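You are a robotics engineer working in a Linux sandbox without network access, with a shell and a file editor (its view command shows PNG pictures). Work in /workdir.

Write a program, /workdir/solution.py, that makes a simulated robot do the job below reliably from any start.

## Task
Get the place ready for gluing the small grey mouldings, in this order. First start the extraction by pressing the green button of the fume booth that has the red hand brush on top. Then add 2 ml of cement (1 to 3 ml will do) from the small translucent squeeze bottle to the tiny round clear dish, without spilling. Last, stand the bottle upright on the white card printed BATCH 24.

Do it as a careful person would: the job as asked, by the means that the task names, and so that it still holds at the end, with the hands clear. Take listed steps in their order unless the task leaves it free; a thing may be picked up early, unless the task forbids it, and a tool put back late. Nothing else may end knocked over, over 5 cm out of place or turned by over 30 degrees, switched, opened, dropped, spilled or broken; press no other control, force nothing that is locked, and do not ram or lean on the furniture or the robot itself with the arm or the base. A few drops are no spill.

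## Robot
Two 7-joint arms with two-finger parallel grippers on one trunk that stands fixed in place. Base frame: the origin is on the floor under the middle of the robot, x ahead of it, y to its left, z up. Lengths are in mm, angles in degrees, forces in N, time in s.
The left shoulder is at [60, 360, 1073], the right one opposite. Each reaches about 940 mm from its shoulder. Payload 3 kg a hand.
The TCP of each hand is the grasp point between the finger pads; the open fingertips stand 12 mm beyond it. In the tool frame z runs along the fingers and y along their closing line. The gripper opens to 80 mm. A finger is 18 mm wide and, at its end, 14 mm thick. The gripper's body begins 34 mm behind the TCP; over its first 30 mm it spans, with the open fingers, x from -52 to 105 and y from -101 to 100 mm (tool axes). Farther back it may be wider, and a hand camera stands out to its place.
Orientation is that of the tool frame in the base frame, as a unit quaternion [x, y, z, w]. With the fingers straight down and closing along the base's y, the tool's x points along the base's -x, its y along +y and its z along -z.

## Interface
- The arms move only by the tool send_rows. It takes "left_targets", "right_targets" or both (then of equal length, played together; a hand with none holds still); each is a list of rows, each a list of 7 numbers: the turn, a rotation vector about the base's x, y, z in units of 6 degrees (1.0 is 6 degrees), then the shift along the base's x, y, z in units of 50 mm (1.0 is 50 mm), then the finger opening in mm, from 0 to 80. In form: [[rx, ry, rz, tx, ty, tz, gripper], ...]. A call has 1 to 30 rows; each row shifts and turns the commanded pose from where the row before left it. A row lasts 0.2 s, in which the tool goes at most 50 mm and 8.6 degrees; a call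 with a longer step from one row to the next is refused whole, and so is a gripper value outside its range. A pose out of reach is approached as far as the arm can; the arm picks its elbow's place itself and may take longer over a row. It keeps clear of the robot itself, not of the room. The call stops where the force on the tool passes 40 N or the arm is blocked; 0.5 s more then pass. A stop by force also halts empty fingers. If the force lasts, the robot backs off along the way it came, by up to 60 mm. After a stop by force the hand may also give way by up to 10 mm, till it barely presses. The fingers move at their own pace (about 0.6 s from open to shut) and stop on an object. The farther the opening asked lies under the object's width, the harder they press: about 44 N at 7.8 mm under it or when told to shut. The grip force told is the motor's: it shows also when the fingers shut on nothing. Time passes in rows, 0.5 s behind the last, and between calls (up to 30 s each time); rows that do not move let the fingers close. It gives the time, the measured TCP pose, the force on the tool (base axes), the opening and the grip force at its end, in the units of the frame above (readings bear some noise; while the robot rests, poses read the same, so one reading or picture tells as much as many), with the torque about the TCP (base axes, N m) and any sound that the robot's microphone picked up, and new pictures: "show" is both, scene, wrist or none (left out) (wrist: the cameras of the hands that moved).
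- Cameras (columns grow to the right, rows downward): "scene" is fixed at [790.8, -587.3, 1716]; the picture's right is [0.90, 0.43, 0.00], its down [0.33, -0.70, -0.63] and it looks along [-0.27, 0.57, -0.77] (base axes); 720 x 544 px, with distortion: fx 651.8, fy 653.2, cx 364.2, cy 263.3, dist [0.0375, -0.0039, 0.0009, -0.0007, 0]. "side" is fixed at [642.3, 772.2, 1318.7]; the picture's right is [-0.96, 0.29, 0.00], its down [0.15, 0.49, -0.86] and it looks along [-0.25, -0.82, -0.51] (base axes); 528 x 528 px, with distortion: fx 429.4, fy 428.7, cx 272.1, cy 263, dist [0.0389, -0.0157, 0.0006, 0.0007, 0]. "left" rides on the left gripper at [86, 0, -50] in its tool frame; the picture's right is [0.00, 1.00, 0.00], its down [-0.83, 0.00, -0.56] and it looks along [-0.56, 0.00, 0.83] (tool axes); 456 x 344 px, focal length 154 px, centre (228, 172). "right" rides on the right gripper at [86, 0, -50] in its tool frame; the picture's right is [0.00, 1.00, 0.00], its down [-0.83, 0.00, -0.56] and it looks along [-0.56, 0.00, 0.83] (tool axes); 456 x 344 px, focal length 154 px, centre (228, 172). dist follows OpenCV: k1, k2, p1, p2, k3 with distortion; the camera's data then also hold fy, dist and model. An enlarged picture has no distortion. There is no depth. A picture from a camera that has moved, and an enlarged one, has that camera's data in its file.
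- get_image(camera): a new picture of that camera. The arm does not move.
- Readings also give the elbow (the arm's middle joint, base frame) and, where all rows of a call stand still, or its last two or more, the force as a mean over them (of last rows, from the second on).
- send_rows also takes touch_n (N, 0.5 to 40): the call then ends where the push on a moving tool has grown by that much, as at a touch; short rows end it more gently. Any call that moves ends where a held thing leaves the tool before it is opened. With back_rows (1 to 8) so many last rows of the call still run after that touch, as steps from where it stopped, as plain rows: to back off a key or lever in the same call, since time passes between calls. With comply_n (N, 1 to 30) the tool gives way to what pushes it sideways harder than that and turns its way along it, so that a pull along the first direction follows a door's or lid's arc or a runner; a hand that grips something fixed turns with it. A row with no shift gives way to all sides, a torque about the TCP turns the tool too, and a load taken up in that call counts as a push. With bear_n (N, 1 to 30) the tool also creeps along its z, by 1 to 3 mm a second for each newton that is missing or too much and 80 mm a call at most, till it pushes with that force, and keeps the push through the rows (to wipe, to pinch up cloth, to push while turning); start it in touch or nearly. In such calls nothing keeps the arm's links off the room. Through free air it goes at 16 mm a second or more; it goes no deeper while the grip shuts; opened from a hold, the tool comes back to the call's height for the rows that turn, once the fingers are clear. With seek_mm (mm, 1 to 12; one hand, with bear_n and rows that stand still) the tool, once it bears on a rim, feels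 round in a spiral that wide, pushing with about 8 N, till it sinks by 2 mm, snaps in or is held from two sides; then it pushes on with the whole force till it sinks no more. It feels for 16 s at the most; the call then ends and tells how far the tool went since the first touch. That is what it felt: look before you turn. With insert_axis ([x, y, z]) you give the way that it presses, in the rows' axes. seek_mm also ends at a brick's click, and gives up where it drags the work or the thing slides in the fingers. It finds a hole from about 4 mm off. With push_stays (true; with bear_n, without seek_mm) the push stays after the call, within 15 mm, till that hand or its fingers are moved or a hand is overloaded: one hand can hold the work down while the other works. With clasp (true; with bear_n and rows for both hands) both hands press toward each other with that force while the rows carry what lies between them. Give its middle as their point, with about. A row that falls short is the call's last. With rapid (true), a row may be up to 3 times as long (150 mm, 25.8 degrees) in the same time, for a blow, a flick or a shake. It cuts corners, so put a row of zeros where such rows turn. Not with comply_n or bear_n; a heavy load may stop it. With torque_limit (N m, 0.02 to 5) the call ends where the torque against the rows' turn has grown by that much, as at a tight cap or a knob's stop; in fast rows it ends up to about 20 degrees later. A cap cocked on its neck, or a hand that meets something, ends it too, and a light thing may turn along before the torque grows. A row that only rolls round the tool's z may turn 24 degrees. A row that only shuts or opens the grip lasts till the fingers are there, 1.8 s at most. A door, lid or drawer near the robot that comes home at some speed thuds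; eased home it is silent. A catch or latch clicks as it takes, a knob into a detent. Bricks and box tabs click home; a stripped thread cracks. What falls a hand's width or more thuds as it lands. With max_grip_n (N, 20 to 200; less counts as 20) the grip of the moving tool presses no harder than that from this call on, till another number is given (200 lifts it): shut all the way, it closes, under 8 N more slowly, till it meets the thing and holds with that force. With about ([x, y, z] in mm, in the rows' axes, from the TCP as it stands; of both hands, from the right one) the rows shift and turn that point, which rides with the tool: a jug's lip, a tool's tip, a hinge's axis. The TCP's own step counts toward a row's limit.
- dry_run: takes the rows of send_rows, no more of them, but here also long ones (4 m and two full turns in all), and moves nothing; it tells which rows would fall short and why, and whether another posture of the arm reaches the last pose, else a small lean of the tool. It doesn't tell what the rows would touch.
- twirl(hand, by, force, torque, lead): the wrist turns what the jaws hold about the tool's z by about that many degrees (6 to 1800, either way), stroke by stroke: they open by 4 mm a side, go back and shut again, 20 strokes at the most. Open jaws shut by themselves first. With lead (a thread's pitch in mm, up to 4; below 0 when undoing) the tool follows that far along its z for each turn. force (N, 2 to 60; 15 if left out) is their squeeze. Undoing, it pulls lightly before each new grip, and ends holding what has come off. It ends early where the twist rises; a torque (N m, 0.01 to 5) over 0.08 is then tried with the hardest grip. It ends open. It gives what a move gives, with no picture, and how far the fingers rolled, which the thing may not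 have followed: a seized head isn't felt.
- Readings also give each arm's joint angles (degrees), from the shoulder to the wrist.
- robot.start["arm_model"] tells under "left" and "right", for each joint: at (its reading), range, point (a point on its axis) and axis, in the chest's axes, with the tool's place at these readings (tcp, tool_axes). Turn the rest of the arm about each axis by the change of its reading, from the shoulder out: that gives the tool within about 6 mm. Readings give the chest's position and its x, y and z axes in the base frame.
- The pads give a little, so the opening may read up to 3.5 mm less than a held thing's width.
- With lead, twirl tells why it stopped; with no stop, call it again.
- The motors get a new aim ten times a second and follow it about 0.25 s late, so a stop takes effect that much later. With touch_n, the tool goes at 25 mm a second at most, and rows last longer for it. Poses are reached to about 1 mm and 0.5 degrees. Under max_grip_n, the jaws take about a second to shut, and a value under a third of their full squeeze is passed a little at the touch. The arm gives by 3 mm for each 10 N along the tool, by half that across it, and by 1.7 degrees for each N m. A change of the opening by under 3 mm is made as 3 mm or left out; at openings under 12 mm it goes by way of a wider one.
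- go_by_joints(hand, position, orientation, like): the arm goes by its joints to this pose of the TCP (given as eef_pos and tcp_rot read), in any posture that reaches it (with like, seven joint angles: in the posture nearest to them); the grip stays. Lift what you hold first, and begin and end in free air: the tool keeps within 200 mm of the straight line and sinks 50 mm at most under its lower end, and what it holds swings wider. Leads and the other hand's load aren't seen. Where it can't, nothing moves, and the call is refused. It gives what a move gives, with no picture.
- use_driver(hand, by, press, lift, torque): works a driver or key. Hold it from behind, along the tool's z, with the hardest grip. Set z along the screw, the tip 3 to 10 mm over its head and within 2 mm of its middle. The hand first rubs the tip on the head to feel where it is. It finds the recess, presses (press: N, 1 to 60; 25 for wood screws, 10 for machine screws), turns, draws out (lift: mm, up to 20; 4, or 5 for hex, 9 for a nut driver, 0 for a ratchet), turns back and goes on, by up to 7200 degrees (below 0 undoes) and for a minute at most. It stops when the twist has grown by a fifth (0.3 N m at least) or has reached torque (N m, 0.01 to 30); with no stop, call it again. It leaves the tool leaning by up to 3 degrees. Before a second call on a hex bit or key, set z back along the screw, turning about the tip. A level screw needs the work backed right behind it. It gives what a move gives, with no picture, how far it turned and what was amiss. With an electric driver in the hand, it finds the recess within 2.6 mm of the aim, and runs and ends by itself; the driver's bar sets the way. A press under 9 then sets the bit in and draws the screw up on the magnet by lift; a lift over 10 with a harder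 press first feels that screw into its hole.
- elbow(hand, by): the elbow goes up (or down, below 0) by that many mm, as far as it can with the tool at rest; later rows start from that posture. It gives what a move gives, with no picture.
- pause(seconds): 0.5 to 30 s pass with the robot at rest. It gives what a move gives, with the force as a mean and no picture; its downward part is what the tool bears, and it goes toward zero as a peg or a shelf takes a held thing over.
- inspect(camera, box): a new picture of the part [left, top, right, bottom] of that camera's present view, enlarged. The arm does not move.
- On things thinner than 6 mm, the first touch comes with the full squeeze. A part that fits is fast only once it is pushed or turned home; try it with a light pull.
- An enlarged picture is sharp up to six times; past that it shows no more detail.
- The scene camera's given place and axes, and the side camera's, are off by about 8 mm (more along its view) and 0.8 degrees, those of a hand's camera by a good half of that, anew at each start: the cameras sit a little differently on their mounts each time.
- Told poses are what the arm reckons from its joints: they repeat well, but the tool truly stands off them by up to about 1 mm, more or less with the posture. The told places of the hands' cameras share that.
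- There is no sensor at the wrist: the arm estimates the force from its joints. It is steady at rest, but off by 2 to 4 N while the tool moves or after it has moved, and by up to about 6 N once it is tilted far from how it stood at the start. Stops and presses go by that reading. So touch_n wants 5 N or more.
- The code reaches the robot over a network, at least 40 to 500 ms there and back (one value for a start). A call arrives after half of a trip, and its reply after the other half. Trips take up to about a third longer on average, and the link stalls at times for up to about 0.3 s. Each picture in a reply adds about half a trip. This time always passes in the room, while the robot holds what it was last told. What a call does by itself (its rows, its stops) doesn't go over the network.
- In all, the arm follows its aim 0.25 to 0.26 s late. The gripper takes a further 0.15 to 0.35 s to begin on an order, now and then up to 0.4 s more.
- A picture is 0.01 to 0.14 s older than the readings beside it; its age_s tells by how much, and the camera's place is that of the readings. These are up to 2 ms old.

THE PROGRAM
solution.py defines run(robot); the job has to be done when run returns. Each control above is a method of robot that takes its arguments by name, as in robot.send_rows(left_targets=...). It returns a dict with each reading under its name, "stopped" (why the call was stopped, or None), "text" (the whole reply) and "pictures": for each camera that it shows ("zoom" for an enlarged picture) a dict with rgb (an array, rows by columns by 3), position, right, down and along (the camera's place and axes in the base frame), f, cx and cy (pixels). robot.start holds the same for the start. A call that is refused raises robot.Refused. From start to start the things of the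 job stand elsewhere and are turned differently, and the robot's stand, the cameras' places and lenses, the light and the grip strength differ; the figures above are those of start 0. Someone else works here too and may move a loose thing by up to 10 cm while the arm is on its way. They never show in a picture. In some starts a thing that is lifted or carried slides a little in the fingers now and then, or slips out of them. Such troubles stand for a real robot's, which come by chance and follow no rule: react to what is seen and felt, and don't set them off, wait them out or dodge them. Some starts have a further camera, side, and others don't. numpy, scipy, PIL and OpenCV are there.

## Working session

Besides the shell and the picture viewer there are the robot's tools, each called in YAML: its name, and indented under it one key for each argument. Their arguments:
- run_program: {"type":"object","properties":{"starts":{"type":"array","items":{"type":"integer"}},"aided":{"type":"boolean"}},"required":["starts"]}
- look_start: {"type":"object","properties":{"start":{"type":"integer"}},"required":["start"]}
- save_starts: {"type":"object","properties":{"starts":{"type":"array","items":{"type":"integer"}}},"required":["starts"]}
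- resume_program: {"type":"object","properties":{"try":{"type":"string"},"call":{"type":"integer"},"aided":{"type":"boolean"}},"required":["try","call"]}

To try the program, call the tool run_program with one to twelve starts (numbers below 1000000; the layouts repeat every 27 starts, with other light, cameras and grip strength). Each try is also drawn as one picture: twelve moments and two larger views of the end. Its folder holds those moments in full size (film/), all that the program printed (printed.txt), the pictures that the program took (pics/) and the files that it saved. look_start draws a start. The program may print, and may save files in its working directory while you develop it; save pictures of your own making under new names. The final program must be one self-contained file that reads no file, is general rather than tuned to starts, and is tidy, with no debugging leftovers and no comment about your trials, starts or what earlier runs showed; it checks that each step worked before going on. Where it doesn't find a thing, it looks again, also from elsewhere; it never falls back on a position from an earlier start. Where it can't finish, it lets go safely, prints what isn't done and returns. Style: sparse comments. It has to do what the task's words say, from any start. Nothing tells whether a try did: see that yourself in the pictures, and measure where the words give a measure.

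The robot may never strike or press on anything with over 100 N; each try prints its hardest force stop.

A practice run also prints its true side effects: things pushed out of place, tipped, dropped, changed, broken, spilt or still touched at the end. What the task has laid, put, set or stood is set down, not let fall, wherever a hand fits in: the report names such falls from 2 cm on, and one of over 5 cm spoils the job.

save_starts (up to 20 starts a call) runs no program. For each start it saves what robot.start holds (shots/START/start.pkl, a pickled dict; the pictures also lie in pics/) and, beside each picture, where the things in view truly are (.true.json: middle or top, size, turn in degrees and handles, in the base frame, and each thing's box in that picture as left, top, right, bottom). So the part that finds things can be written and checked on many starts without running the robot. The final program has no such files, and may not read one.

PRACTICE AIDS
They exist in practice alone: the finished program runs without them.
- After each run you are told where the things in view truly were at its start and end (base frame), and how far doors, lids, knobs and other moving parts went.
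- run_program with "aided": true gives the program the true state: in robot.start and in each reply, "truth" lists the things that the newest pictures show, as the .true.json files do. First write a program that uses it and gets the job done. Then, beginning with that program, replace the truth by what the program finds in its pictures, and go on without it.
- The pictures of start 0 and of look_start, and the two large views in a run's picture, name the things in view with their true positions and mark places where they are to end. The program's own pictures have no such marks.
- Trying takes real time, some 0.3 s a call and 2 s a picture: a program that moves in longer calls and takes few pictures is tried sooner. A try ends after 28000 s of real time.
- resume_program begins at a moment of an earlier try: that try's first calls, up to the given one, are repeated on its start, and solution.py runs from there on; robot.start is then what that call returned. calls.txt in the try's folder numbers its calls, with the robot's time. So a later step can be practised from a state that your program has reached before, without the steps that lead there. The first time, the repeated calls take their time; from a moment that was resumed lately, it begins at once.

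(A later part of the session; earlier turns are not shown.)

```bash
cd /workdir && ls && wc -l src/*.py
```

```text
build.py
dev.py
e.py
e1.py
e10.py
e11.py
e12.py
e2.py
e3.py
e4.py
e5.py
e6.py
e7.py
e8.py
e9.py
ed.py
fh.dat
kin.py
lev1.py
lib0.py
mk.py
mont.py
mp.py
orth.py
ov.py
pics
r1.py
r2.py
r2base.py
r3.py
runs
shots
solution.py
src
src_v1
src_v2
src_v3
src_v4
start0
t_bot.py
t_but.py
t_cal.py
t_card.py
t_d2.py
t_dish.py
t_dish3.py
t_ds.py
t_dw.py
t_ex.py
t_fd.py
t_fd2.py
t_fd3.py
t_fd4.py
t_fd5.py
t_feas.py
t_fh.py
t_fh2.py
t_fill.py
t_fill2.py
t_geo.py
t_h2.py
t_h3.py
t_hold.py
t_hold2.py
t_hp.py
t_lev.py
t_lev2.py
t_lev3.py
t_lev4.py
t_lev5.py
t_lev6.py
t_lv10.py
t_lv11.py
t_lv12.py
t_lv13.py
t_lv7.py
t_lv8.py
t_lv9.py
t_nw.py
t_nw2.py
t_nw3.py
t_pad.py
t_pitch.py
t_plane.py
t_prof.py
t_pz.py
t_rect.py
t_rh.py
t_rh2.py
t_scan.py
t_sd.py
t_sd2.py
t_sing.py
tab.py
tl.py
view
x1.py
x2.py
x3.py
x4.py
x5.py
   77 src/a_base.py
  263 src/b_motion.py
  152 src/c_camera.py
  205 src/d_find.py
  563 src/e_job.py
 1260 total
```

```bash
cd /workdir && cat src/a_base.py src/b_motion.py
```

```text
"""Start the booth's extraction, dose cement into the dish, stand the bottle on the card."""
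from collections import namedtuple
from contextlib import suppress
from functools import partial

import cv2
import numpy as np
from scipy import ndimage, signal
from scipy.spatial.transform import Rotation

# Lengths in mm, angles in degrees. A pose is (x, y, z, heading, pitch): the heading points to the
# hand camera's side, and the pitch swings the fingers from straight down toward the heading.
BENCH = 750.0
UP = np.array([0.0, 0.0, 1.0])
GOOD_MARGIN, LEAST_MARGIN = 20.0, 4.0
OPEN, SHUT = 80.0, 0.0


class Failure(Exception):
    pass


class NoWay(Failure):
    pass


class Stopped(Failure):
    pass


class Slipped(Failure):
    pass


class Slid(Failure):
    pass


def flat(heading):
    a = np.radians(heading)
    return np.stack([np.cos(a), np.sin(a), np.zeros_like(a)], -1)


def bearing(vector):
    return np.degrees(np.arctan2(vector[1], vector[0]))


def wrap(angle, period=360.0):
    return (angle + period / 2) % period - period / 2


def on_bench(point, height=0.0):
    return np.array([point[0], point[1], BENCH + height])


def attitude(heading, pitch):
    ahead = flat(heading)
    c, s = np.cos(np.radians(pitch))[..., None], np.sin(np.radians(pitch))[..., None]
    return np.stack([c * ahead + s * UP, np.cross(ahead, UP), s * ahead - c * UP], -1)


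def pose(point, heading, pitch):
    return np.array([*point, heading, pitch], float)


def gap(a, b):
    return float(np.hypot(a[0] - b[0], a[1] - b[1]))


def apart(poses, other):
    """How far poses lie from another one, with a degree counted as 2 mm."""
    off = poses - other
    return np.hypot(np.linalg.norm(off[..., :3], axis=-1), 2 * np.linalg.norm(wrap(off[..., 3:]), axis=-1))


def straight(start, goal):
    return [[(start + goal) / 2]]


class Chain:
    """Kinematics of one arm, for many postures at once."""

    def __init__(self, start, side):
        model = start["arm_model"][side]
        chest, axes = np.array(start["chest position"]), np.array(start["chest axes"])
        self.zero = np.array(model["at"])
        self.limits = np.array(model["range"])
        self.points = np.array(model["point"]) @ axes + chest
        self.axes = np.array(model["axis"]) @ axes
        self.tcp = np.array(model["tcp"]) @ axes + chest
        self.tool = Rotation.from_matrix((np.array(model["tool_axes"]) @ axes).T).as_matrix()

    def forward(self, joints):
        turn, shift = np.tile(np.eye(3), (len(joints), 1, 1)), 0.0
        points, axes = [], []
        for point, axis, angle in zip(self.points, self.axes, np.radians(joints - self.zero).T):
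            points.append(turn @ point + shift)
            axes.append(turn @ axis)
            turn = turn @ Rotation.from_rotvec(np.outer(angle, axis)).as_matrix()
            shift = points[-1] - turn @ point
        return turn @ self.tcp + shift, turn @ self.tool, np.stack(points, 1), np.stack(axes, 1)

    def track(self, joints, poses):
        """Least-motion step to the poses; gives the joints, their places and the miss in mm."""
        wanted = attitude(poses[:, 3], poses[:, 4])
        for _ in range(3):
            tcp, tool, points, axes = self.forward(joints)
            twist = Rotation.from_matrix(wanted @ tool.transpose(0, 2, 1)).as_rotvec()
            miss = np.hstack([(poses[:, :3] - tcp) / 300, twist])
            jac = np.concatenate([np.cross(axes, tcp[:, None] - points) / 300, axes], 2)
            push = np.linalg.solve(jac.transpose(0, 2, 1) @ jac + 1e-4 * np.eye(6), miss[..., None])
            joints = joints + np.degrees(jac @ push)[..., 0]
        return joints, points, 300 * np.linalg.norm(miss, axis=1)


class Obstacles:
    """What stands about, as footprints with a top and a bottom height over the bench."""
    CELL, CORNER, SHAPE = 3.0, np.array([-300.0, -1200.0]), (530, 800)

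    def __init__(self):
        self.layers = {}
        self.cells = np.moveaxis(np.indices(self.SHAPE), 0, -1) * self.CELL + self.CORNER

    def put(self, name, mask, top, bottom=-BENCH):
        self.layers.pop(name, None)
        if mask.any():
            self.layers[name] = (ndimage.distance_transform_edt(~mask) * self.CELL, top, bottom)

    def erase(self, name, mask):
        if name in self.layers:
            distance, *heights = self.layers[name]
            self.put(name, (distance == 0) & ~mask, *heights)

    def disc(self, centre, radius):
        return np.linalg.norm(self.cells - centre[:2], axis=-1) <= radius

    def index(self, points):
        index = np.rint((points[..., :2] - self.CORNER) / self.CELL).astype(int)
        return tuple(np.moveaxis(np.clip(index, 0, np.array(self.SHAPE) - 1), -1, 0))

    def distance(self, points, names):
        return np.min([self.layers[name][0][self.index(points)] for name in names if name in self.layers], 0)

    def clearance(self, points, radii, skip=()):
        """Least gap to anything; heights are known better than outlines, so they count threefold."""
        i, j = self.index(points)
        height = points[..., 2] - BENCH
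        free = 3 * (height - radii)
        for name, (distance, top, bottom) in self.layers.items():
            if name not in skip:
                over = np.maximum(height - top, bottom - height)
                apart = np.hypot(distance[i, j], np.maximum(over, 0))
                free = np.minimum(free, np.maximum(apart - radii, 3 * (over - radii)))
        return free.min(-1)


# Outline of the hand without its fingers in tool axes, as balls (x, y, z, radius).
HAND = np.array(
    [(x, y, z, 0) for x in (-32, 32) for y in range(-100, 101, 25) for z in (-36, -70, -100)]
    + [(x, y, z, 0) for x, z in ((-52, -43), (-52, -75), (101, -53), (112, -72), (78, -42))
       for y in (-24, -8, 8, 24)]
    + [(-72, y, -110, 0) for y in (-60, -30, 0, 30, 60)]
    + [(0, 0, z, 56) for z in (-140, -180, -215, -245)], float)


class Link:
    """The robot, with its latest readings."""

    def __init__(self, robot):
        self.robot, self.state = robot, dict(robot.start)

    def call(self, control, **arguments):
        try:
            reply = getattr(self.robot, control)(**arguments)
        except self.robot.Refused as refusal:
            raise Failure(f"the robot refused a call ({refusal})") from None
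        self.state.update(reply)
        return reply


class Arm:
    def __init__(self, link, side, obstacles):
        self.link, self.side, self.obstacles = link, side, obstacles
        self.chain = Chain(link.robot.start, side)
        self.shoulder = self.chain.points[0]
        self.opening, self.hold, self.stops = OPEN, None, []
        self.camera = Camera(self)

    def read(self, name):
        return np.array(self.link.state[f"{self.side}_{name}"], float)

    @property
    def tool(self):
        return Rotation.from_quat(self.read("tcp_rot")).as_matrix()

    @property
    def pose(self):
        x, y, z = self.tool.T
        return pose(self.read("eef_pos"), bearing([-y[1], y[0]]), np.degrees(np.arctan2(x[2], -z[2])))

    def outline(self, opening):
        fingers = [(x, side * (opening / 2 + y), z, 0) for x in (-10, 10) for side in (-1, 1) for y in (-6, 16) for z in (12, -15)]
        return np.vstack([HAND, fingers, *([self.hold.balls()] if self.hold else [])])

    def clearance(self, balls, poses, skip):
        points = poses[:, None, :3] + balls[:, :3] @ attitude(poses[:, 3], poses[:, 4]).transpose(0, 2, 1)
        return self.obstacles.clearance(points, balls[:, 3], skip)

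    def margin(self, balls, poses, joints, points, skip):
        """Degrees to a joint's limit, or mm to an obstacle; little is left where the arm was stopped before."""
        along, (low, high) = np.linspace(0, 1, 5)[:, None], self.chain.limits.T
        forearm = points[:, None, 4] * (1 - along) + points[:, None, 3] * along
        return np.min([np.minimum(joints - low, high - joints).min(1), self.clearance(balls, poses, skip),
                       self.obstacles.clearance(forearm, 72.0, skip),
                       *(LEAST_MARGIN + 1 + apart(poses, stop) / 6 for stop in self.stops)], 0)

    def rate(self, balls, routes, skip, skip_from):
        """The worst margin on each route; from a tight spot, the first bit of the way may be as tight."""
        here, joints = self.pose, self.read("joint angles")[None]
        relief = max(LEAST_MARGIN + 2 - self.margin(balls, here[None], joints, self.chain.forward(joints)[2], ())[0], 0)
        at, joints = np.tile(here, (len(routes), 1)), np.tile(joints, (len(routes), 1))
        worst = np.full(len(routes), GOOD_MARGIN)
        for leg, goal in enumerate(routes.transpose(1, 0, 2)):
            steps = int(np.max(np.abs(goal - at) / [15, 15, 15, 6, 6])) + 1
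            for share in np.arange(1, steps + 1) / steps:
                live = worst > 0
                if not live.any():
                    return worst
                now = (at + share * (goal - at))[live]
                moved, points, miss = self.chain.track(joints[live], now)
                margin = self.margin(balls, now, moved, points, skip if leg >= skip_from else ())
                margin += relief * np.maximum(1 - apart(now, here) / 60, 0)
                worst[live] = np.min([worst[live], margin, 30 - 10 * miss, 40 - np.abs(moved - joints[live]).max(1)], 0)
                joints[live] = moved
            at = goal
        return worst

    def choose(self, plans, bonus=0.0, leads=None, skip=(), opening=OPEN):
        """The best of the plans (lists of poses) as (its index, the way there, its poses)."""
        here, balls, routes, indices = self.pose, self.outline(opening), [], []
        for index, plan in enumerate(np.array(plans, float)):
            if self.clearance(balls, plan, skip).min() <= LEAST_MARGIN:
                continue
            for turns in (-720, -360, 0, 360, 720):
                turned = plan + [0, 0, 0, turns, 0]
                if abs(turned[0, 3] - here[3]) <= 270:
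                    for lead in (leads or self.free_leads)(here, turned[0]):
                        routes.append([*lead, *turned])
                        indices.append(index)
        if not routes:
            raise NoWay("there is no room for the hand")
        routes, count = np.array(routes), len(lead)
        margins = self.rate(balls, routes, skip, count + 1)
        steps = np.abs(np.diff(routes, axis=1, prepend=np.tile(here, (len(routes), 1, 1))))
        effort = (steps / [150, 150, 150, 60, 60]).sum((1, 2))
        merit = margins - 0.6 * effort + np.broadcast_to(bonus, len(plans))[indices]
        best = np.argmax(np.where(margins > LEAST_MARGIN, merit, -np.inf))
        if margins[best] <= LEAST_MARGIN:
            raise NoWay("no safe way for the arm was found")
        return indices[best], routes[best, :count + 1], routes[best, count + 1:]

    def free_leads(self, start, goal):
        """Ways through free air: straight, over the top, or by way of an easy posture."""
        def raised(p, z, pitch):
            return pose([p[0], p[1], max(p[2], z)], p[3], pitch)
        middle = (start + goal) / 2
        easy = pose(on_bench(self.shoulder, 330) + 420 * flat(bearing(middle[:3] - self.shoulder)), middle[3], 0)
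        return [[start, start, goal],
                [raised(start, BENCH + 200, start[4]), raised(middle, BENCH + 200, middle[4]),
                 raised(goal, BENCH + 200, goal[4])],
                [raised(start, BENCH + 200, start[4]), raised(middle, BENCH + 280, 0),
                 raised(goal, BENCH + 200, goal[4])],
                [raised(start, BENCH + 200, start[4]), easy, raised(goal, BENCH + 200, goal[4])]]

    def reach(self, poses, **options):
        """Go to the best one of the poses."""
        for _ in range(3):
            with suppress(Stopped):
                return self.go(self.choose([[p] for p in poses], **options)[1])
        raise NoWay("the arm was stopped on every way")

    def send(self, rows, shut_from=None, **options):
        rows = np.c_[rows, np.full(len(rows), self.opening)]
        if shut_from is not None:
            rows[shut_from:, 6] = self.opening = SHUT
        reply = self.link.call("send_rows", **{f"{self.side}_targets": rows.tolist()}, **options)
        if "left the tool" in (reply["stopped"] or ""):
            raise Slipped("the bottle slipped out of the fingers")
        if reply["stopped"] and "touch_n" not in options:
            raise Stopped(f"the arm was stopped ({reply['stopped']})")
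        return reply

    def follow(self, path, **options):
        """Pass through the poses, one a row."""
        tools = np.concatenate([self.tool[None], attitude(path[:, 3], path[:, 4])])
        turns = Rotation.from_matrix(tools[1:] @ tools[:-1].transpose(0, 2, 1)).as_rotvec(degrees=True)
        shifts = np.diff(path[:, :3], axis=0, prepend=self.read("eef_pos")[None])
        rows, parts = np.hstack([turns / 6, shifts / 50]), int(np.linalg.norm(turns[0]) / 8) + 1
        reply = self.send(np.vstack([rows[:1] / parts] * parts + [rows[1:]]), **options)
        twist = np.degrees(Rotation.from_matrix(self.tool @ tools[-1].T).magnitude())
        if not reply["stopped"] and (np.linalg.norm(self.read("eef_pos") - path[-1, :3]) > 7 or twist > 3):
            raise Stopped("the arm fell short of its aim")
        return reply

    def path(self, route, step, turn):
        """Poses from here along the route, so many mm and degrees apart at most."""
        at, path = self.pose, []
        route = np.array(route, float)
        route[:, 3] -= 360 * round((route[0, 3] - at[3]) / 360)
        for goal in route:
            count = int(np.ceil(max(np.linalg.norm((goal - at)[:3]) / step, np.hypot(*(goal - at)[3:]) / turn) - 0.01))
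            path += [at + (goal - at) * k / count for k in range(1, count + 1)]
            at = goal
        return np.array(path or [at])

    def go(self, route, step=40.0, turn=7.0, **options):
        start, path = self.pose, self.path(route, step, turn)
        try:
            for part in np.array_split(path, -(-len(path) // 27)):
                reply = self.follow(part, **options)
                if reply["stopped"]:
                    break
        except Stopped:
            self.back_off(np.vstack([start, path]))
            raise
        return reply

    def back_off(self, path):
        """Note where the arm was stopped, and go back a little along the path."""
        self.stops.append(self.pose)
        distances = apart(path, self.pose)
        last = max(np.argmin(distances), 1)
        first = max(np.flatnonzero(distances[:last] > 40), default=0)
        with suppress(Stopped):
            self.follow(self.path(path[first:last][::-1], 25, 6)[:27])

    def fingers(self, opening, rows=4, **options):
        self.opening = opening
        self.send(np.zeros((rows, 6)), **options)
        return float(self.read("grip_force"))
```

```bash
cd /workdir && cat src/c_camera.py src/d_find.py
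```

```text
class View:
    """A hand camera's picture, with the camera's corrected place and axes."""

    def __init__(self, rgb, f, centre, position, axes):
        self.rgb, self.f, self.centre, self.position, self.axes = rgb, f, centre, position, axes
        self.hide_hand = True

    def reframed(self, origin, frame, hide_hand=True):
        """The same view in a world where the frame stands on the bench."""
        view = View(self.rgb, self.f, self.centre, (self.position - origin) @ frame + BENCH * UP, self.axes @ frame)
        view.hide_hand = hide_hand
        return view

    def project(self, points):
        local = (points - self.position) @ self.axes.T
        return self.centre + self.f * local[..., :2] / np.maximum(local[..., 2:], 1e-3)

    def ray(self, pixels):
        local = (np.asarray(pixels, float) - self.centre) / self.f
        ray = local @ self.axes[:2] + self.axes[2]
        return ray / np.linalg.norm(ray, axis=-1, keepdims=True)

    def hit(self, pixels, z):
        ray = self.ray(pixels)
        return self.position + ray * (z - self.position[2]) / ray[..., 2:]

    def sample(self, points):
        """The colours at a grid of points, and which of them are in view and clear of the hand."""
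        pixels = self.project(points).astype(np.float32)
        inside = np.all((pixels > 0) & (pixels < np.array(self.rgb.shape[1::-1]) - 1), -1)
        spacings = np.linalg.norm(np.diff(pixels, axis=1), axis=-1)[inside[:, 1:]]
        blur = np.clip(0.45 * np.median(spacings), 0.3, 6) if spacings.size else 1.0
        smooth = cv2.GaussianBlur(self.rgb.astype(np.float32), None, blur)
        colours = cv2.remap(smooth, pixels[..., 0], pixels[..., 1], cv2.INTER_LINEAR, borderMode=cv2.BORDER_REPLICATE)
        across, down = np.moveaxis((pixels - self.centre) / self.f, -1, 0)
        hand = (down > 0.25) & ((np.abs(across) > 0.28) | (down > 0.85))
        return colours, inside & ~(hand & self.hide_hand)


def slopes(colours):
    """The colours' relative change along the grid's two axes, as one complex number a channel."""
    image = np.log(colours + 10)
    first, second = (ndimage.gaussian_filter(image, (1, 1, 0), order) for order in ((1, 0, 0), (0, 1, 0)))
    return first + 1j * second


def peak(scores):
    """The highest score and its place in the grid, between the cells."""
    cell = np.unravel_index(np.argmax(scores), scores.shape)
    place = np.array(cell, float)
    for axis, line in enumerate((scores[:, cell[1]], scores[cell[0]])):
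        if 0 < cell[axis] < len(line) - 1:
            before, top, after = line[cell[axis] - 1:cell[axis] + 2]
            place[axis] += 0.5 * (before - after) / min(before - 2 * top + after, -1e-9)
    return scores[cell], place


# An open finger's pad as the camera sees it: mm across and down from the TCP, square to the sight.
PAD = np.array([(39.6, -12.8), (50.5, -12.9), (54.7, 0.7), (45.9, 8.6), (38.2, 8.6), (36.9, 3.1),
                (37.8, 1.4), (36.0, -0.8), (35.7, -4.6), (36.7, -8.5), (38.7, -9.8), (38.4, -11.2)])


def mount_shift(view, tcp, tool):
    """How far the camera sits off its told place, in tool axes, by the open pads; None if unsure."""
    step, told = 0.25, view.position
    plane = np.array([tool[:, 1], np.cross(tcp - told, tool[:, 1]) / np.linalg.norm(tcp - told)])
    middle = PAD.mean(0)
    shape = cv2.fillPoly(np.zeros((121, 121), np.uint8), [np.int32(16 * ((PAD - middle) / step + 60))], 255, cv2.LINE_AA, 4)
    outline = slopes(300.0 - shape.T[..., None])[..., 0]
    outline /= np.abs(outline).sum()
    offsets = (np.moveaxis(np.indices((241, 241)), 0, -1) - 120) * step
    for _ in range(4):
        seen, scores = [], []
        for side in ([-1, 1], [1, 1]):
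            edges = slopes(view.sample(tcp + (middle + offsets) * side @ plane)[0]).mean(-1)
            edges /= np.abs(edges) + 0.02
            score, cell = peak(signal.correlate(edges, outline, "same", "fft").real)
            seen.append((middle + (cell - 120) * step) * side)
            scores.append(score)
        scale = (seen[1][0] - seen[0][0]) / (2 * middle[0])
        view.position = tcp + middle[1] * plane[1] - (tcp + np.mean(seen, 0) @ plane - view.position) / scale
    shift = (view.position - told) @ tool
    sure = min(scores) > 0.3 and abs(seen[0][1] - seen[1][1]) < 2.5 and np.linalg.norm(shift) < 25
    return shift if sure else None


class Camera:
    def __init__(self, arm):
        self.arm = arm
        self.whole = arm.link.robot.start["pictures"][arm.side]
        self.offset = (self.whole["position"] - arm.read("eef_pos")) @ arm.tool
        self.axes = np.array([self.whole[k] for k in ("right", "down", "along")]) @ arm.tool

    def view(self, picture):
        tool, centre = self.arm.tool, np.array([picture["cx"], picture["cy"]]) - 0.5
        return View(picture["rgb"], picture["f"], centre, self.arm.read("eef_pos") + tool @ self.offset, self.axes @ tool.T)

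    def calibrate(self):
        """Correct the camera's place on the hand, if the open pads stand out from what is behind them."""
        tcp, tool = self.arm.read("eef_pos"), self.arm.tool
        shift = mount_shift(self.look([tcp - 75 * tool[:, 1], tcp + 75 * tool[:, 1]]), tcp, tool)
        if shift is not None:
            self.offset = self.offset + shift
        return shift is not None

    def enlarge(self, box):
        box = [int(round(v)) for v in box]
        return self.view(self.arm.link.call("inspect", camera=self.arm.side, box=box)["pictures"]["zoom"])

    def look(self, points=None):
        """A picture: the whole view, or the part round the points, enlarged."""
        side = self.arm.side
        if points is None:
            return self.view(self.arm.link.call("get_image", camera=side)["pictures"][side])
        size = np.array(self.whole["rgb"].shape[1::-1])
        pixels = np.clip(self.view(self.whole).project(np.asarray(points)), 0, size)
        low, high = pixels.min(0), pixels.max(0)
        half = size / 2 * np.clip(np.max((high - low) / size), 1 / 6, 1)
        middle = np.clip((low + high) / 2, half, size - half)
        return self.enlarge([*(middle - half), *(middle + half)])

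    def panorama(self):
        """The view ahead of the fingers, put together from four threefold enlargements."""
        whole = self.view(self.whole)
        width, height = np.array(whole.rgb.shape[1::-1]) / 3
        size = int(6 * width - 24), int(6 * height - 24)
        f, centre = 3 * whole.f, 3 * (whole.centre - [width / 2 + 4, 1])
        canvas = np.zeros((*size[::-1], 3), np.float32)
        for top in (0, height - 4):
            for left in (width / 2 + 2, 3 * width / 2 - 2):
                tile = self.enlarge([left, top, left + width, top + height])
                warp = np.c_[np.eye(2) * f / tile.f, centre - tile.centre * f / tile.f]
                part = cv2.warpAffine(tile.rgb + np.float32(1), warp, size, flags=cv2.INTER_CUBIC)
                filled = ndimage.binary_erosion(part.any(2), iterations=4, border_value=1)
                shared = filled & canvas.any(2)
                gain = np.median(canvas[shared] / np.maximum(part[shared], 1), 0) if shared.any() else 1.0
                canvas[filled] = part[filled] * gain
        canvas *= 150 / np.median(canvas)
        return View(np.clip(canvas, 0, 255).astype(np.uint8), f, centre, whole.position, whole.axes)

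    def stance(self, target, distance, heading, pitch, lean=17.0):
        """The pose that has the target that far from the camera, so many degrees off the tool's z."""
        sight = attitude(heading, pitch - lean)[:, 2]
        return pose(target - distance * sight - attitude(heading, pitch) @ self.offset, heading, pitch)


def around(centre, reach, low=0.0, high=0.0):
    """Points that bound an upright cylinder on the bench."""
    ring = on_bench(centre) + reach * flat(np.arange(0.0, 360.0, 30.0))
    return np.vstack([ring + low * UP, ring + high * UP])


# The booth, measured from its green button's face: ahead into the booth, to the left, over the bench.
BOOTH_FRONT, BOOTH_TOP, BOOTH_LINTEL = 8.0, 315.0, 240.0
BOOTH_SPAN, BOOTH_MOUTH = (-52.0, 665.0), (62.0, 636.0)
BENCH_MIDDLE = (-300.0, 450.0)
STATIONS = (((-390, 540), (-220, 370)), ((-250, 620), (-400, 330)), ((-170, 500), (-420, 720), (-300, 200)))
BUTTON_HEIGHT, BUTTON_RADIUS, BUTTON_DEPTH, STOP_ABOVE = 148.0, 14.0, 7.0, 87.0

# Round things as (height, radius) circles.
BOTTLE_RADIUS, BOTTLE_BORE, BOTTLE_SHOULDER, BOTTLE_TIP = 21.0, 20.1, 48.0, 83.0
BOTTLE_RINGS = ((1.5, BOTTLE_RADIUS), (BOTTLE_SHOULDER, BOTTLE_RADIUS), (68.5, 9.8), (BOTTLE_TIP, 2.75))
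NOZZLE_RADII = (1.6, 2.6)
DISH_RADIUS, DISH_BORE, DISH_TOP = 17.0, 15.2, 7.0
DISH_RINGS = ((DISH_TOP, DISH_RADIUS), (4.0, DISH_BORE))
CARD_SIZE, CARD_TOP = np.array([127.0, 76.0]), 2.0


def tints(colours):
    """Masks of the strongly red, green, blue and yellow parts."""
    hue, strength, value = np.moveaxis(cv2.cvtColor(colours.astype(np.float32), cv2.COLOR_RGB2HSV), -1, 0)
    ranges = {"red": (0, 20, 0.5), "green": (150, 26, 0.45), "blue": (218, 20, 0.55), "yellow": (54, 14, 0.55)}
    return {name: (np.abs(wrap(hue - middle)) < width) & (strength > least) & (value > 30)
            for name, (middle, width, least) in ranges.items()}


def blobs(mask):
    _, _, stats, centres = cv2.connectedComponentsWithStats(mask.astype(np.uint8))
    return list(zip(centres[1:], stats[1:, cv2.CC_STAT_AREA]))


def hulls(mask, least):
    """The convex hulls of the mask's parts that have at least so many cells."""
    filled = np.zeros(mask.shape, np.uint8)
    for outline in cv2.findContours(mask.astype(np.uint8), cv2.RETR_EXTERNAL, cv2.CHAIN_APPROX_NONE)[0]:
        if cv2.contourArea(outline) >= least:
            cv2.fillConvexPoly(filled, cv2.convexHull(outline), 1)
    return filled > 0


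def find_buttons(view):
    """The green buttons that have a red one above them."""
    masks, found = tints(view.rgb), []
    for pixel, area in blobs(masks["green"]):
        point = view.hit(pixel, BENCH + BUTTON_HEIGHT)
        depth = (point - view.position) @ view.axes[2]
        if depth < 50 or not 0.3 < area * (depth / view.f / BUTTON_RADIUS) ** 2 / np.pi < 2.5:
            continue
        above = view.project(point + STOP_ABOVE * UP)
        if any(np.linalg.norm(red - above) < 25 * view.f / depth and 0.4 < size / area < 8
               for red, size in blobs(masks["red"])):
            found.append(point)
    return found


def room_heading(views, near):
    """Of the four ways in which the furniture's level edges run, the one nearest a heading."""
    headings, votes = near + np.arange(-45, 45, 0.1), 0.0
    for view in views:
        masks = tints(view.rgb)
        loose = ndimage.binary_dilation(masks["blue"] | masks["yellow"], iterations=int(view.f / 30))
        lines = cv2.createLineSegmentDetector().detect(cv2.cvtColor(view.rgb, cv2.COLOR_RGB2GRAY))[0].reshape(-1, 2, 2)
        ends = view.ray(lines[~ndimage.map_coordinates(loose, lines.mean(1).T[::-1], order=0)])
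        normals = np.cross(ends[:, 0], ends[:, 1])
        lengths = np.linalg.norm(normals[:, :2], axis=1)
        off = wrap(headings[:, None] - bearing(normals.T), 90)
        votes = votes + np.exp(-0.5 * off ** 2) @ (lengths * (lengths > 0.05))
    return headings[np.argmax(votes)]


def level_grid(centre, reach, step, height=0.0):
    count = int(reach / step)
    offsets = (np.moveaxis(np.indices((2 * count + 1, 2 * count + 1)), 0, -1) - count) * step
    return on_bench(centre, height) + np.pad(offsets, ((0, 0), (0, 0), (0, 1)))


def mouldings(colours, seen, step):
    """Where the mouldings, which are greener than the bench, hide what is behind them."""
    green = np.log(colours[..., 1] + 10) - np.log(colours[..., 0] + 10)
    light = colours.mean(-1)
    bench = np.median(green[seen & (light >= np.median(light[seen]))])
    return ndimage.binary_dilation(ndimage.gaussian_filter(green - bench, 0.5 / step) > 0.15, iterations=max(1, round(1 / step)))


def ring_scores(view, points, radius, in_heap):
    """For each point of a level grid, how well edges follow a circle round it (1 at best)."""
    step = np.linalg.norm(points[0, 1] - points[0, 0])
    colours, seen = view.sample(points)
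    if not seen.any():
        return np.zeros(seen.shape)
    bare = ~mouldings(colours, seen, step) if in_heap else np.ones_like(seen)
    edges = (slopes(colours) ** 2).sum(-1)
    size = np.abs(edges) + 1e-12
    weight = seen * bare * size / (size + 6 * np.percentile(size[seen], 30))
    span = int(radius / step) + 4
    x, y = np.indices((2 * span + 1, 2 * span + 1)) - span
    band = np.exp(-0.5 * ((np.hypot(x, y) - radius / step) / 0.8) ** 2)
    band /= band.sum()
    radial = np.exp(-2j * np.arctan2(y, x))
    scores = np.mean([signal.fftconvolve(weight * (edges / size) ** n, band * radial ** n, "same").real
                      for n in range(1, 7 if in_heap else 4)], 0)
    return scores / np.maximum(1 - signal.fftconvolve(1.0 - bare, band, "same"), 0.45)


def round_scores(rings, view, centre, reach, step, in_heap=False):
    return np.mean([ring_scores(view, level_grid(centre, reach, step, height), radius, in_heap) for height, radius in rings], 0)


def outline_scores(edges, corners, step):
    """For each cell, how well edges face into an outline round it: (best score, its turn)."""
    span = int(np.linalg.norm(corners, axis=1).max() / step) + 5
    best, turns = np.full(edges.shape, -1.0), np.zeros(edges.shape)
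    for turn in np.arange(0.0, 180.0, 2.5):
        turned = corners @ np.array([flat(turn), flat(turn + 90)])[:, :2]
        shape = cv2.fillPoly(np.zeros((2 * span + 1,) * 2, np.uint8), [np.int32(16 * (turned / step + span))], 255, cv2.LINE_AA, 4)
        outline = slopes(shape.T[..., None] + 1e3)[..., 0]
        scores = signal.correlate(edges, outline / np.abs(outline).sum(), "same", "fft").real
        turns[scores > best] = turn
        best = np.maximum(best, scores)
    return best, turns


def card_scores(view, centre, reach, step):
    """How well a bright rectangle of the card's size, with dark print on it, lies round each point."""
    colours, seen = view.sample(level_grid(centre, reach, step, CARD_TOP))
    edges = slopes(colours).mean(-1)
    corners = CARD_SIZE / 2 * np.array([(1, 1), (-1, 1), (-1, -1), (1, -1)])
    scores, _ = outline_scores(seen * edges / (np.abs(edges) + 0.02), corners, step)
    grey = colours.mean(-1)
    ink = grey < 0.75 * ndimage.grey_closing(grey, int(9 / step) + 1)
    return scores * (ndimage.uniform_filter(1.0 * ink, int(CARD_SIZE[1] / step)) > 0.005)


def best_place(scorer, view, centre, reach, step):
    score, cell = peak(scorer(view, centre, reach, step))
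    return score, level_grid(centre, reach, step)[0, 0] + [*(cell * step), 0]


def find_held(view):
    """The nozzle's tip and the shoulder's middle of a bottle seen from its tip; None if there is none."""
    def circles(height, radii, centre, reach, step):
        score, place = best_place(partial(round_scores, [(height, r) for r in radii]), view, centre, reach, step)
        return score, place + height * UP

    def nozzle(near, rises, reach, step):
        return max((circles(near[2] - BENCH + rise, NOZZLE_RADII, near, reach, step) for rise in rises), key=lambda f: f[0])

    def bottle(guess):
        score, tip = nozzle(guess, np.arange(-3.5, 4, 0.5), 6, 0.08)
        roundness, shoulder = circles(tip[2] - BENCH - BOTTLE_TIP + BOTTLE_SHOULDER, [BOTTLE_BORE], tip, 38, 0.3)
        return score * roundness, (tip, shoulder)

    expected = on_bench([0, 0], BOTTLE_TIP)
    best = bottle(expected)
    if best[0] < 0.3:
        best = max(best, bottle(nozzle(expected, np.arange(-15, 10, 4), 20, 0.2)[1]), key=lambda f: f[0])
    return best[1] if best[0] > 0.16 else None


def wall_steps(view, centre, radius, heading, heights):
    """How steeply the red rises with the height on a round wall, about a heading."""
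    wall = centre + radius * flat(heading + np.arange(-55, 55, 1.5))
    red = np.log(view.sample(wall + heights[:, None, None] * UP)[0] + 10) @ [1.0, -0.35, -0.35]
    return np.median(ndimage.gaussian_filter(red, (5, 2), (1, 0)), 1)


def fill_level(view, bottle):
    """The cement's height in the bottle, from its surface's near and far edge; None if it isn't clear."""
    _, bottle = best_place(partial(round_scores, [(BOTTLE_TIP, r) for r in NOZZLE_RADII]), view, bottle, 6, 0.08)
    heights, away = np.arange(8.0, 38.0, 0.1), bearing(bottle - view.position)
    edges = np.array([wall_steps(view, bottle, BOTTLE_BORE, away, heights),
                      -wall_steps(view, bottle, BOTTLE_BORE, away + 180, heights)])
    both = ndimage.gaussian_filter1d(np.maximum(edges, 0), 6).prod(0)
    edges *= np.abs(heights - heights[np.argmax(both)]) < 1.4
    return heights[edges.argmax(1)].mean() if edges.max(1).min() > 0.0008 else None


def dish_level(view, dish):
    """The bluish cement's height on the dish's far wall; None if it isn't clear."""
    grid = level_grid(dish, 24, 0.5, 5.0)
    colours, seen = view.sample(grid)
    bare, radii = ~mouldings(colours, seen, 0.5), np.linalg.norm((grid - dish)[..., :2], axis=-1)
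    blue = np.log(colours[..., 2] + 10) - np.log(colours[..., 0] + 10)
    inside, outside = (blue[bare & (np.abs(radii - DISH_RADIUS - off) < 2)] for off in (-4.5, 4.5))
    tint = np.median(inside) - np.median(outside) if inside.size and outside.size else 0.0
    heights = np.arange(2.0, 10.0, 0.1)
    steps = wall_steps(view, dish, DISH_BORE, bearing(dish - view.position), heights)
    clear = tint > 0.08 and steps.max() > 0.003 and bare[radii < DISH_RADIUS].mean() > 0.93
    return heights[np.argmax(steps)] if clear else None


def clutter(view, points):
    """Where small dark things lie on the bench, among a level grid of points."""
    colours, seen = view.sample(points)
    red = colours[..., 0].astype(np.uint8)
    dark = (red < 0.76 * cv2.medianBlur(red, 61)) | tints(colours)["red"]
    return ndimage.binary_opening(dark & seen, np.ones((2, 2)))


# How to score a thing; its radius and height; the grid's step from afar and from near; the least
# score from near; how many places are worth a look.
Kind = namedtuple("Kind", "scorer radius top coarse fine least guesses")
KINDS = {"bottle": Kind(partial(round_scores, BOTTLE_RINGS), BOTTLE_RADIUS, BOTTLE_TIP, 1.0, 0.4, 0.22, 3),
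         "card": Kind(card_scores, 74.0, CARD_TOP, 2.0, 1.0, 0.45, 2),
         "dish": Kind(partial(round_scores, DISH_RINGS, in_heap=True), DISH_RADIUS, DISH_TOP, 1.0, 0.3, 0.26, 12)}
```

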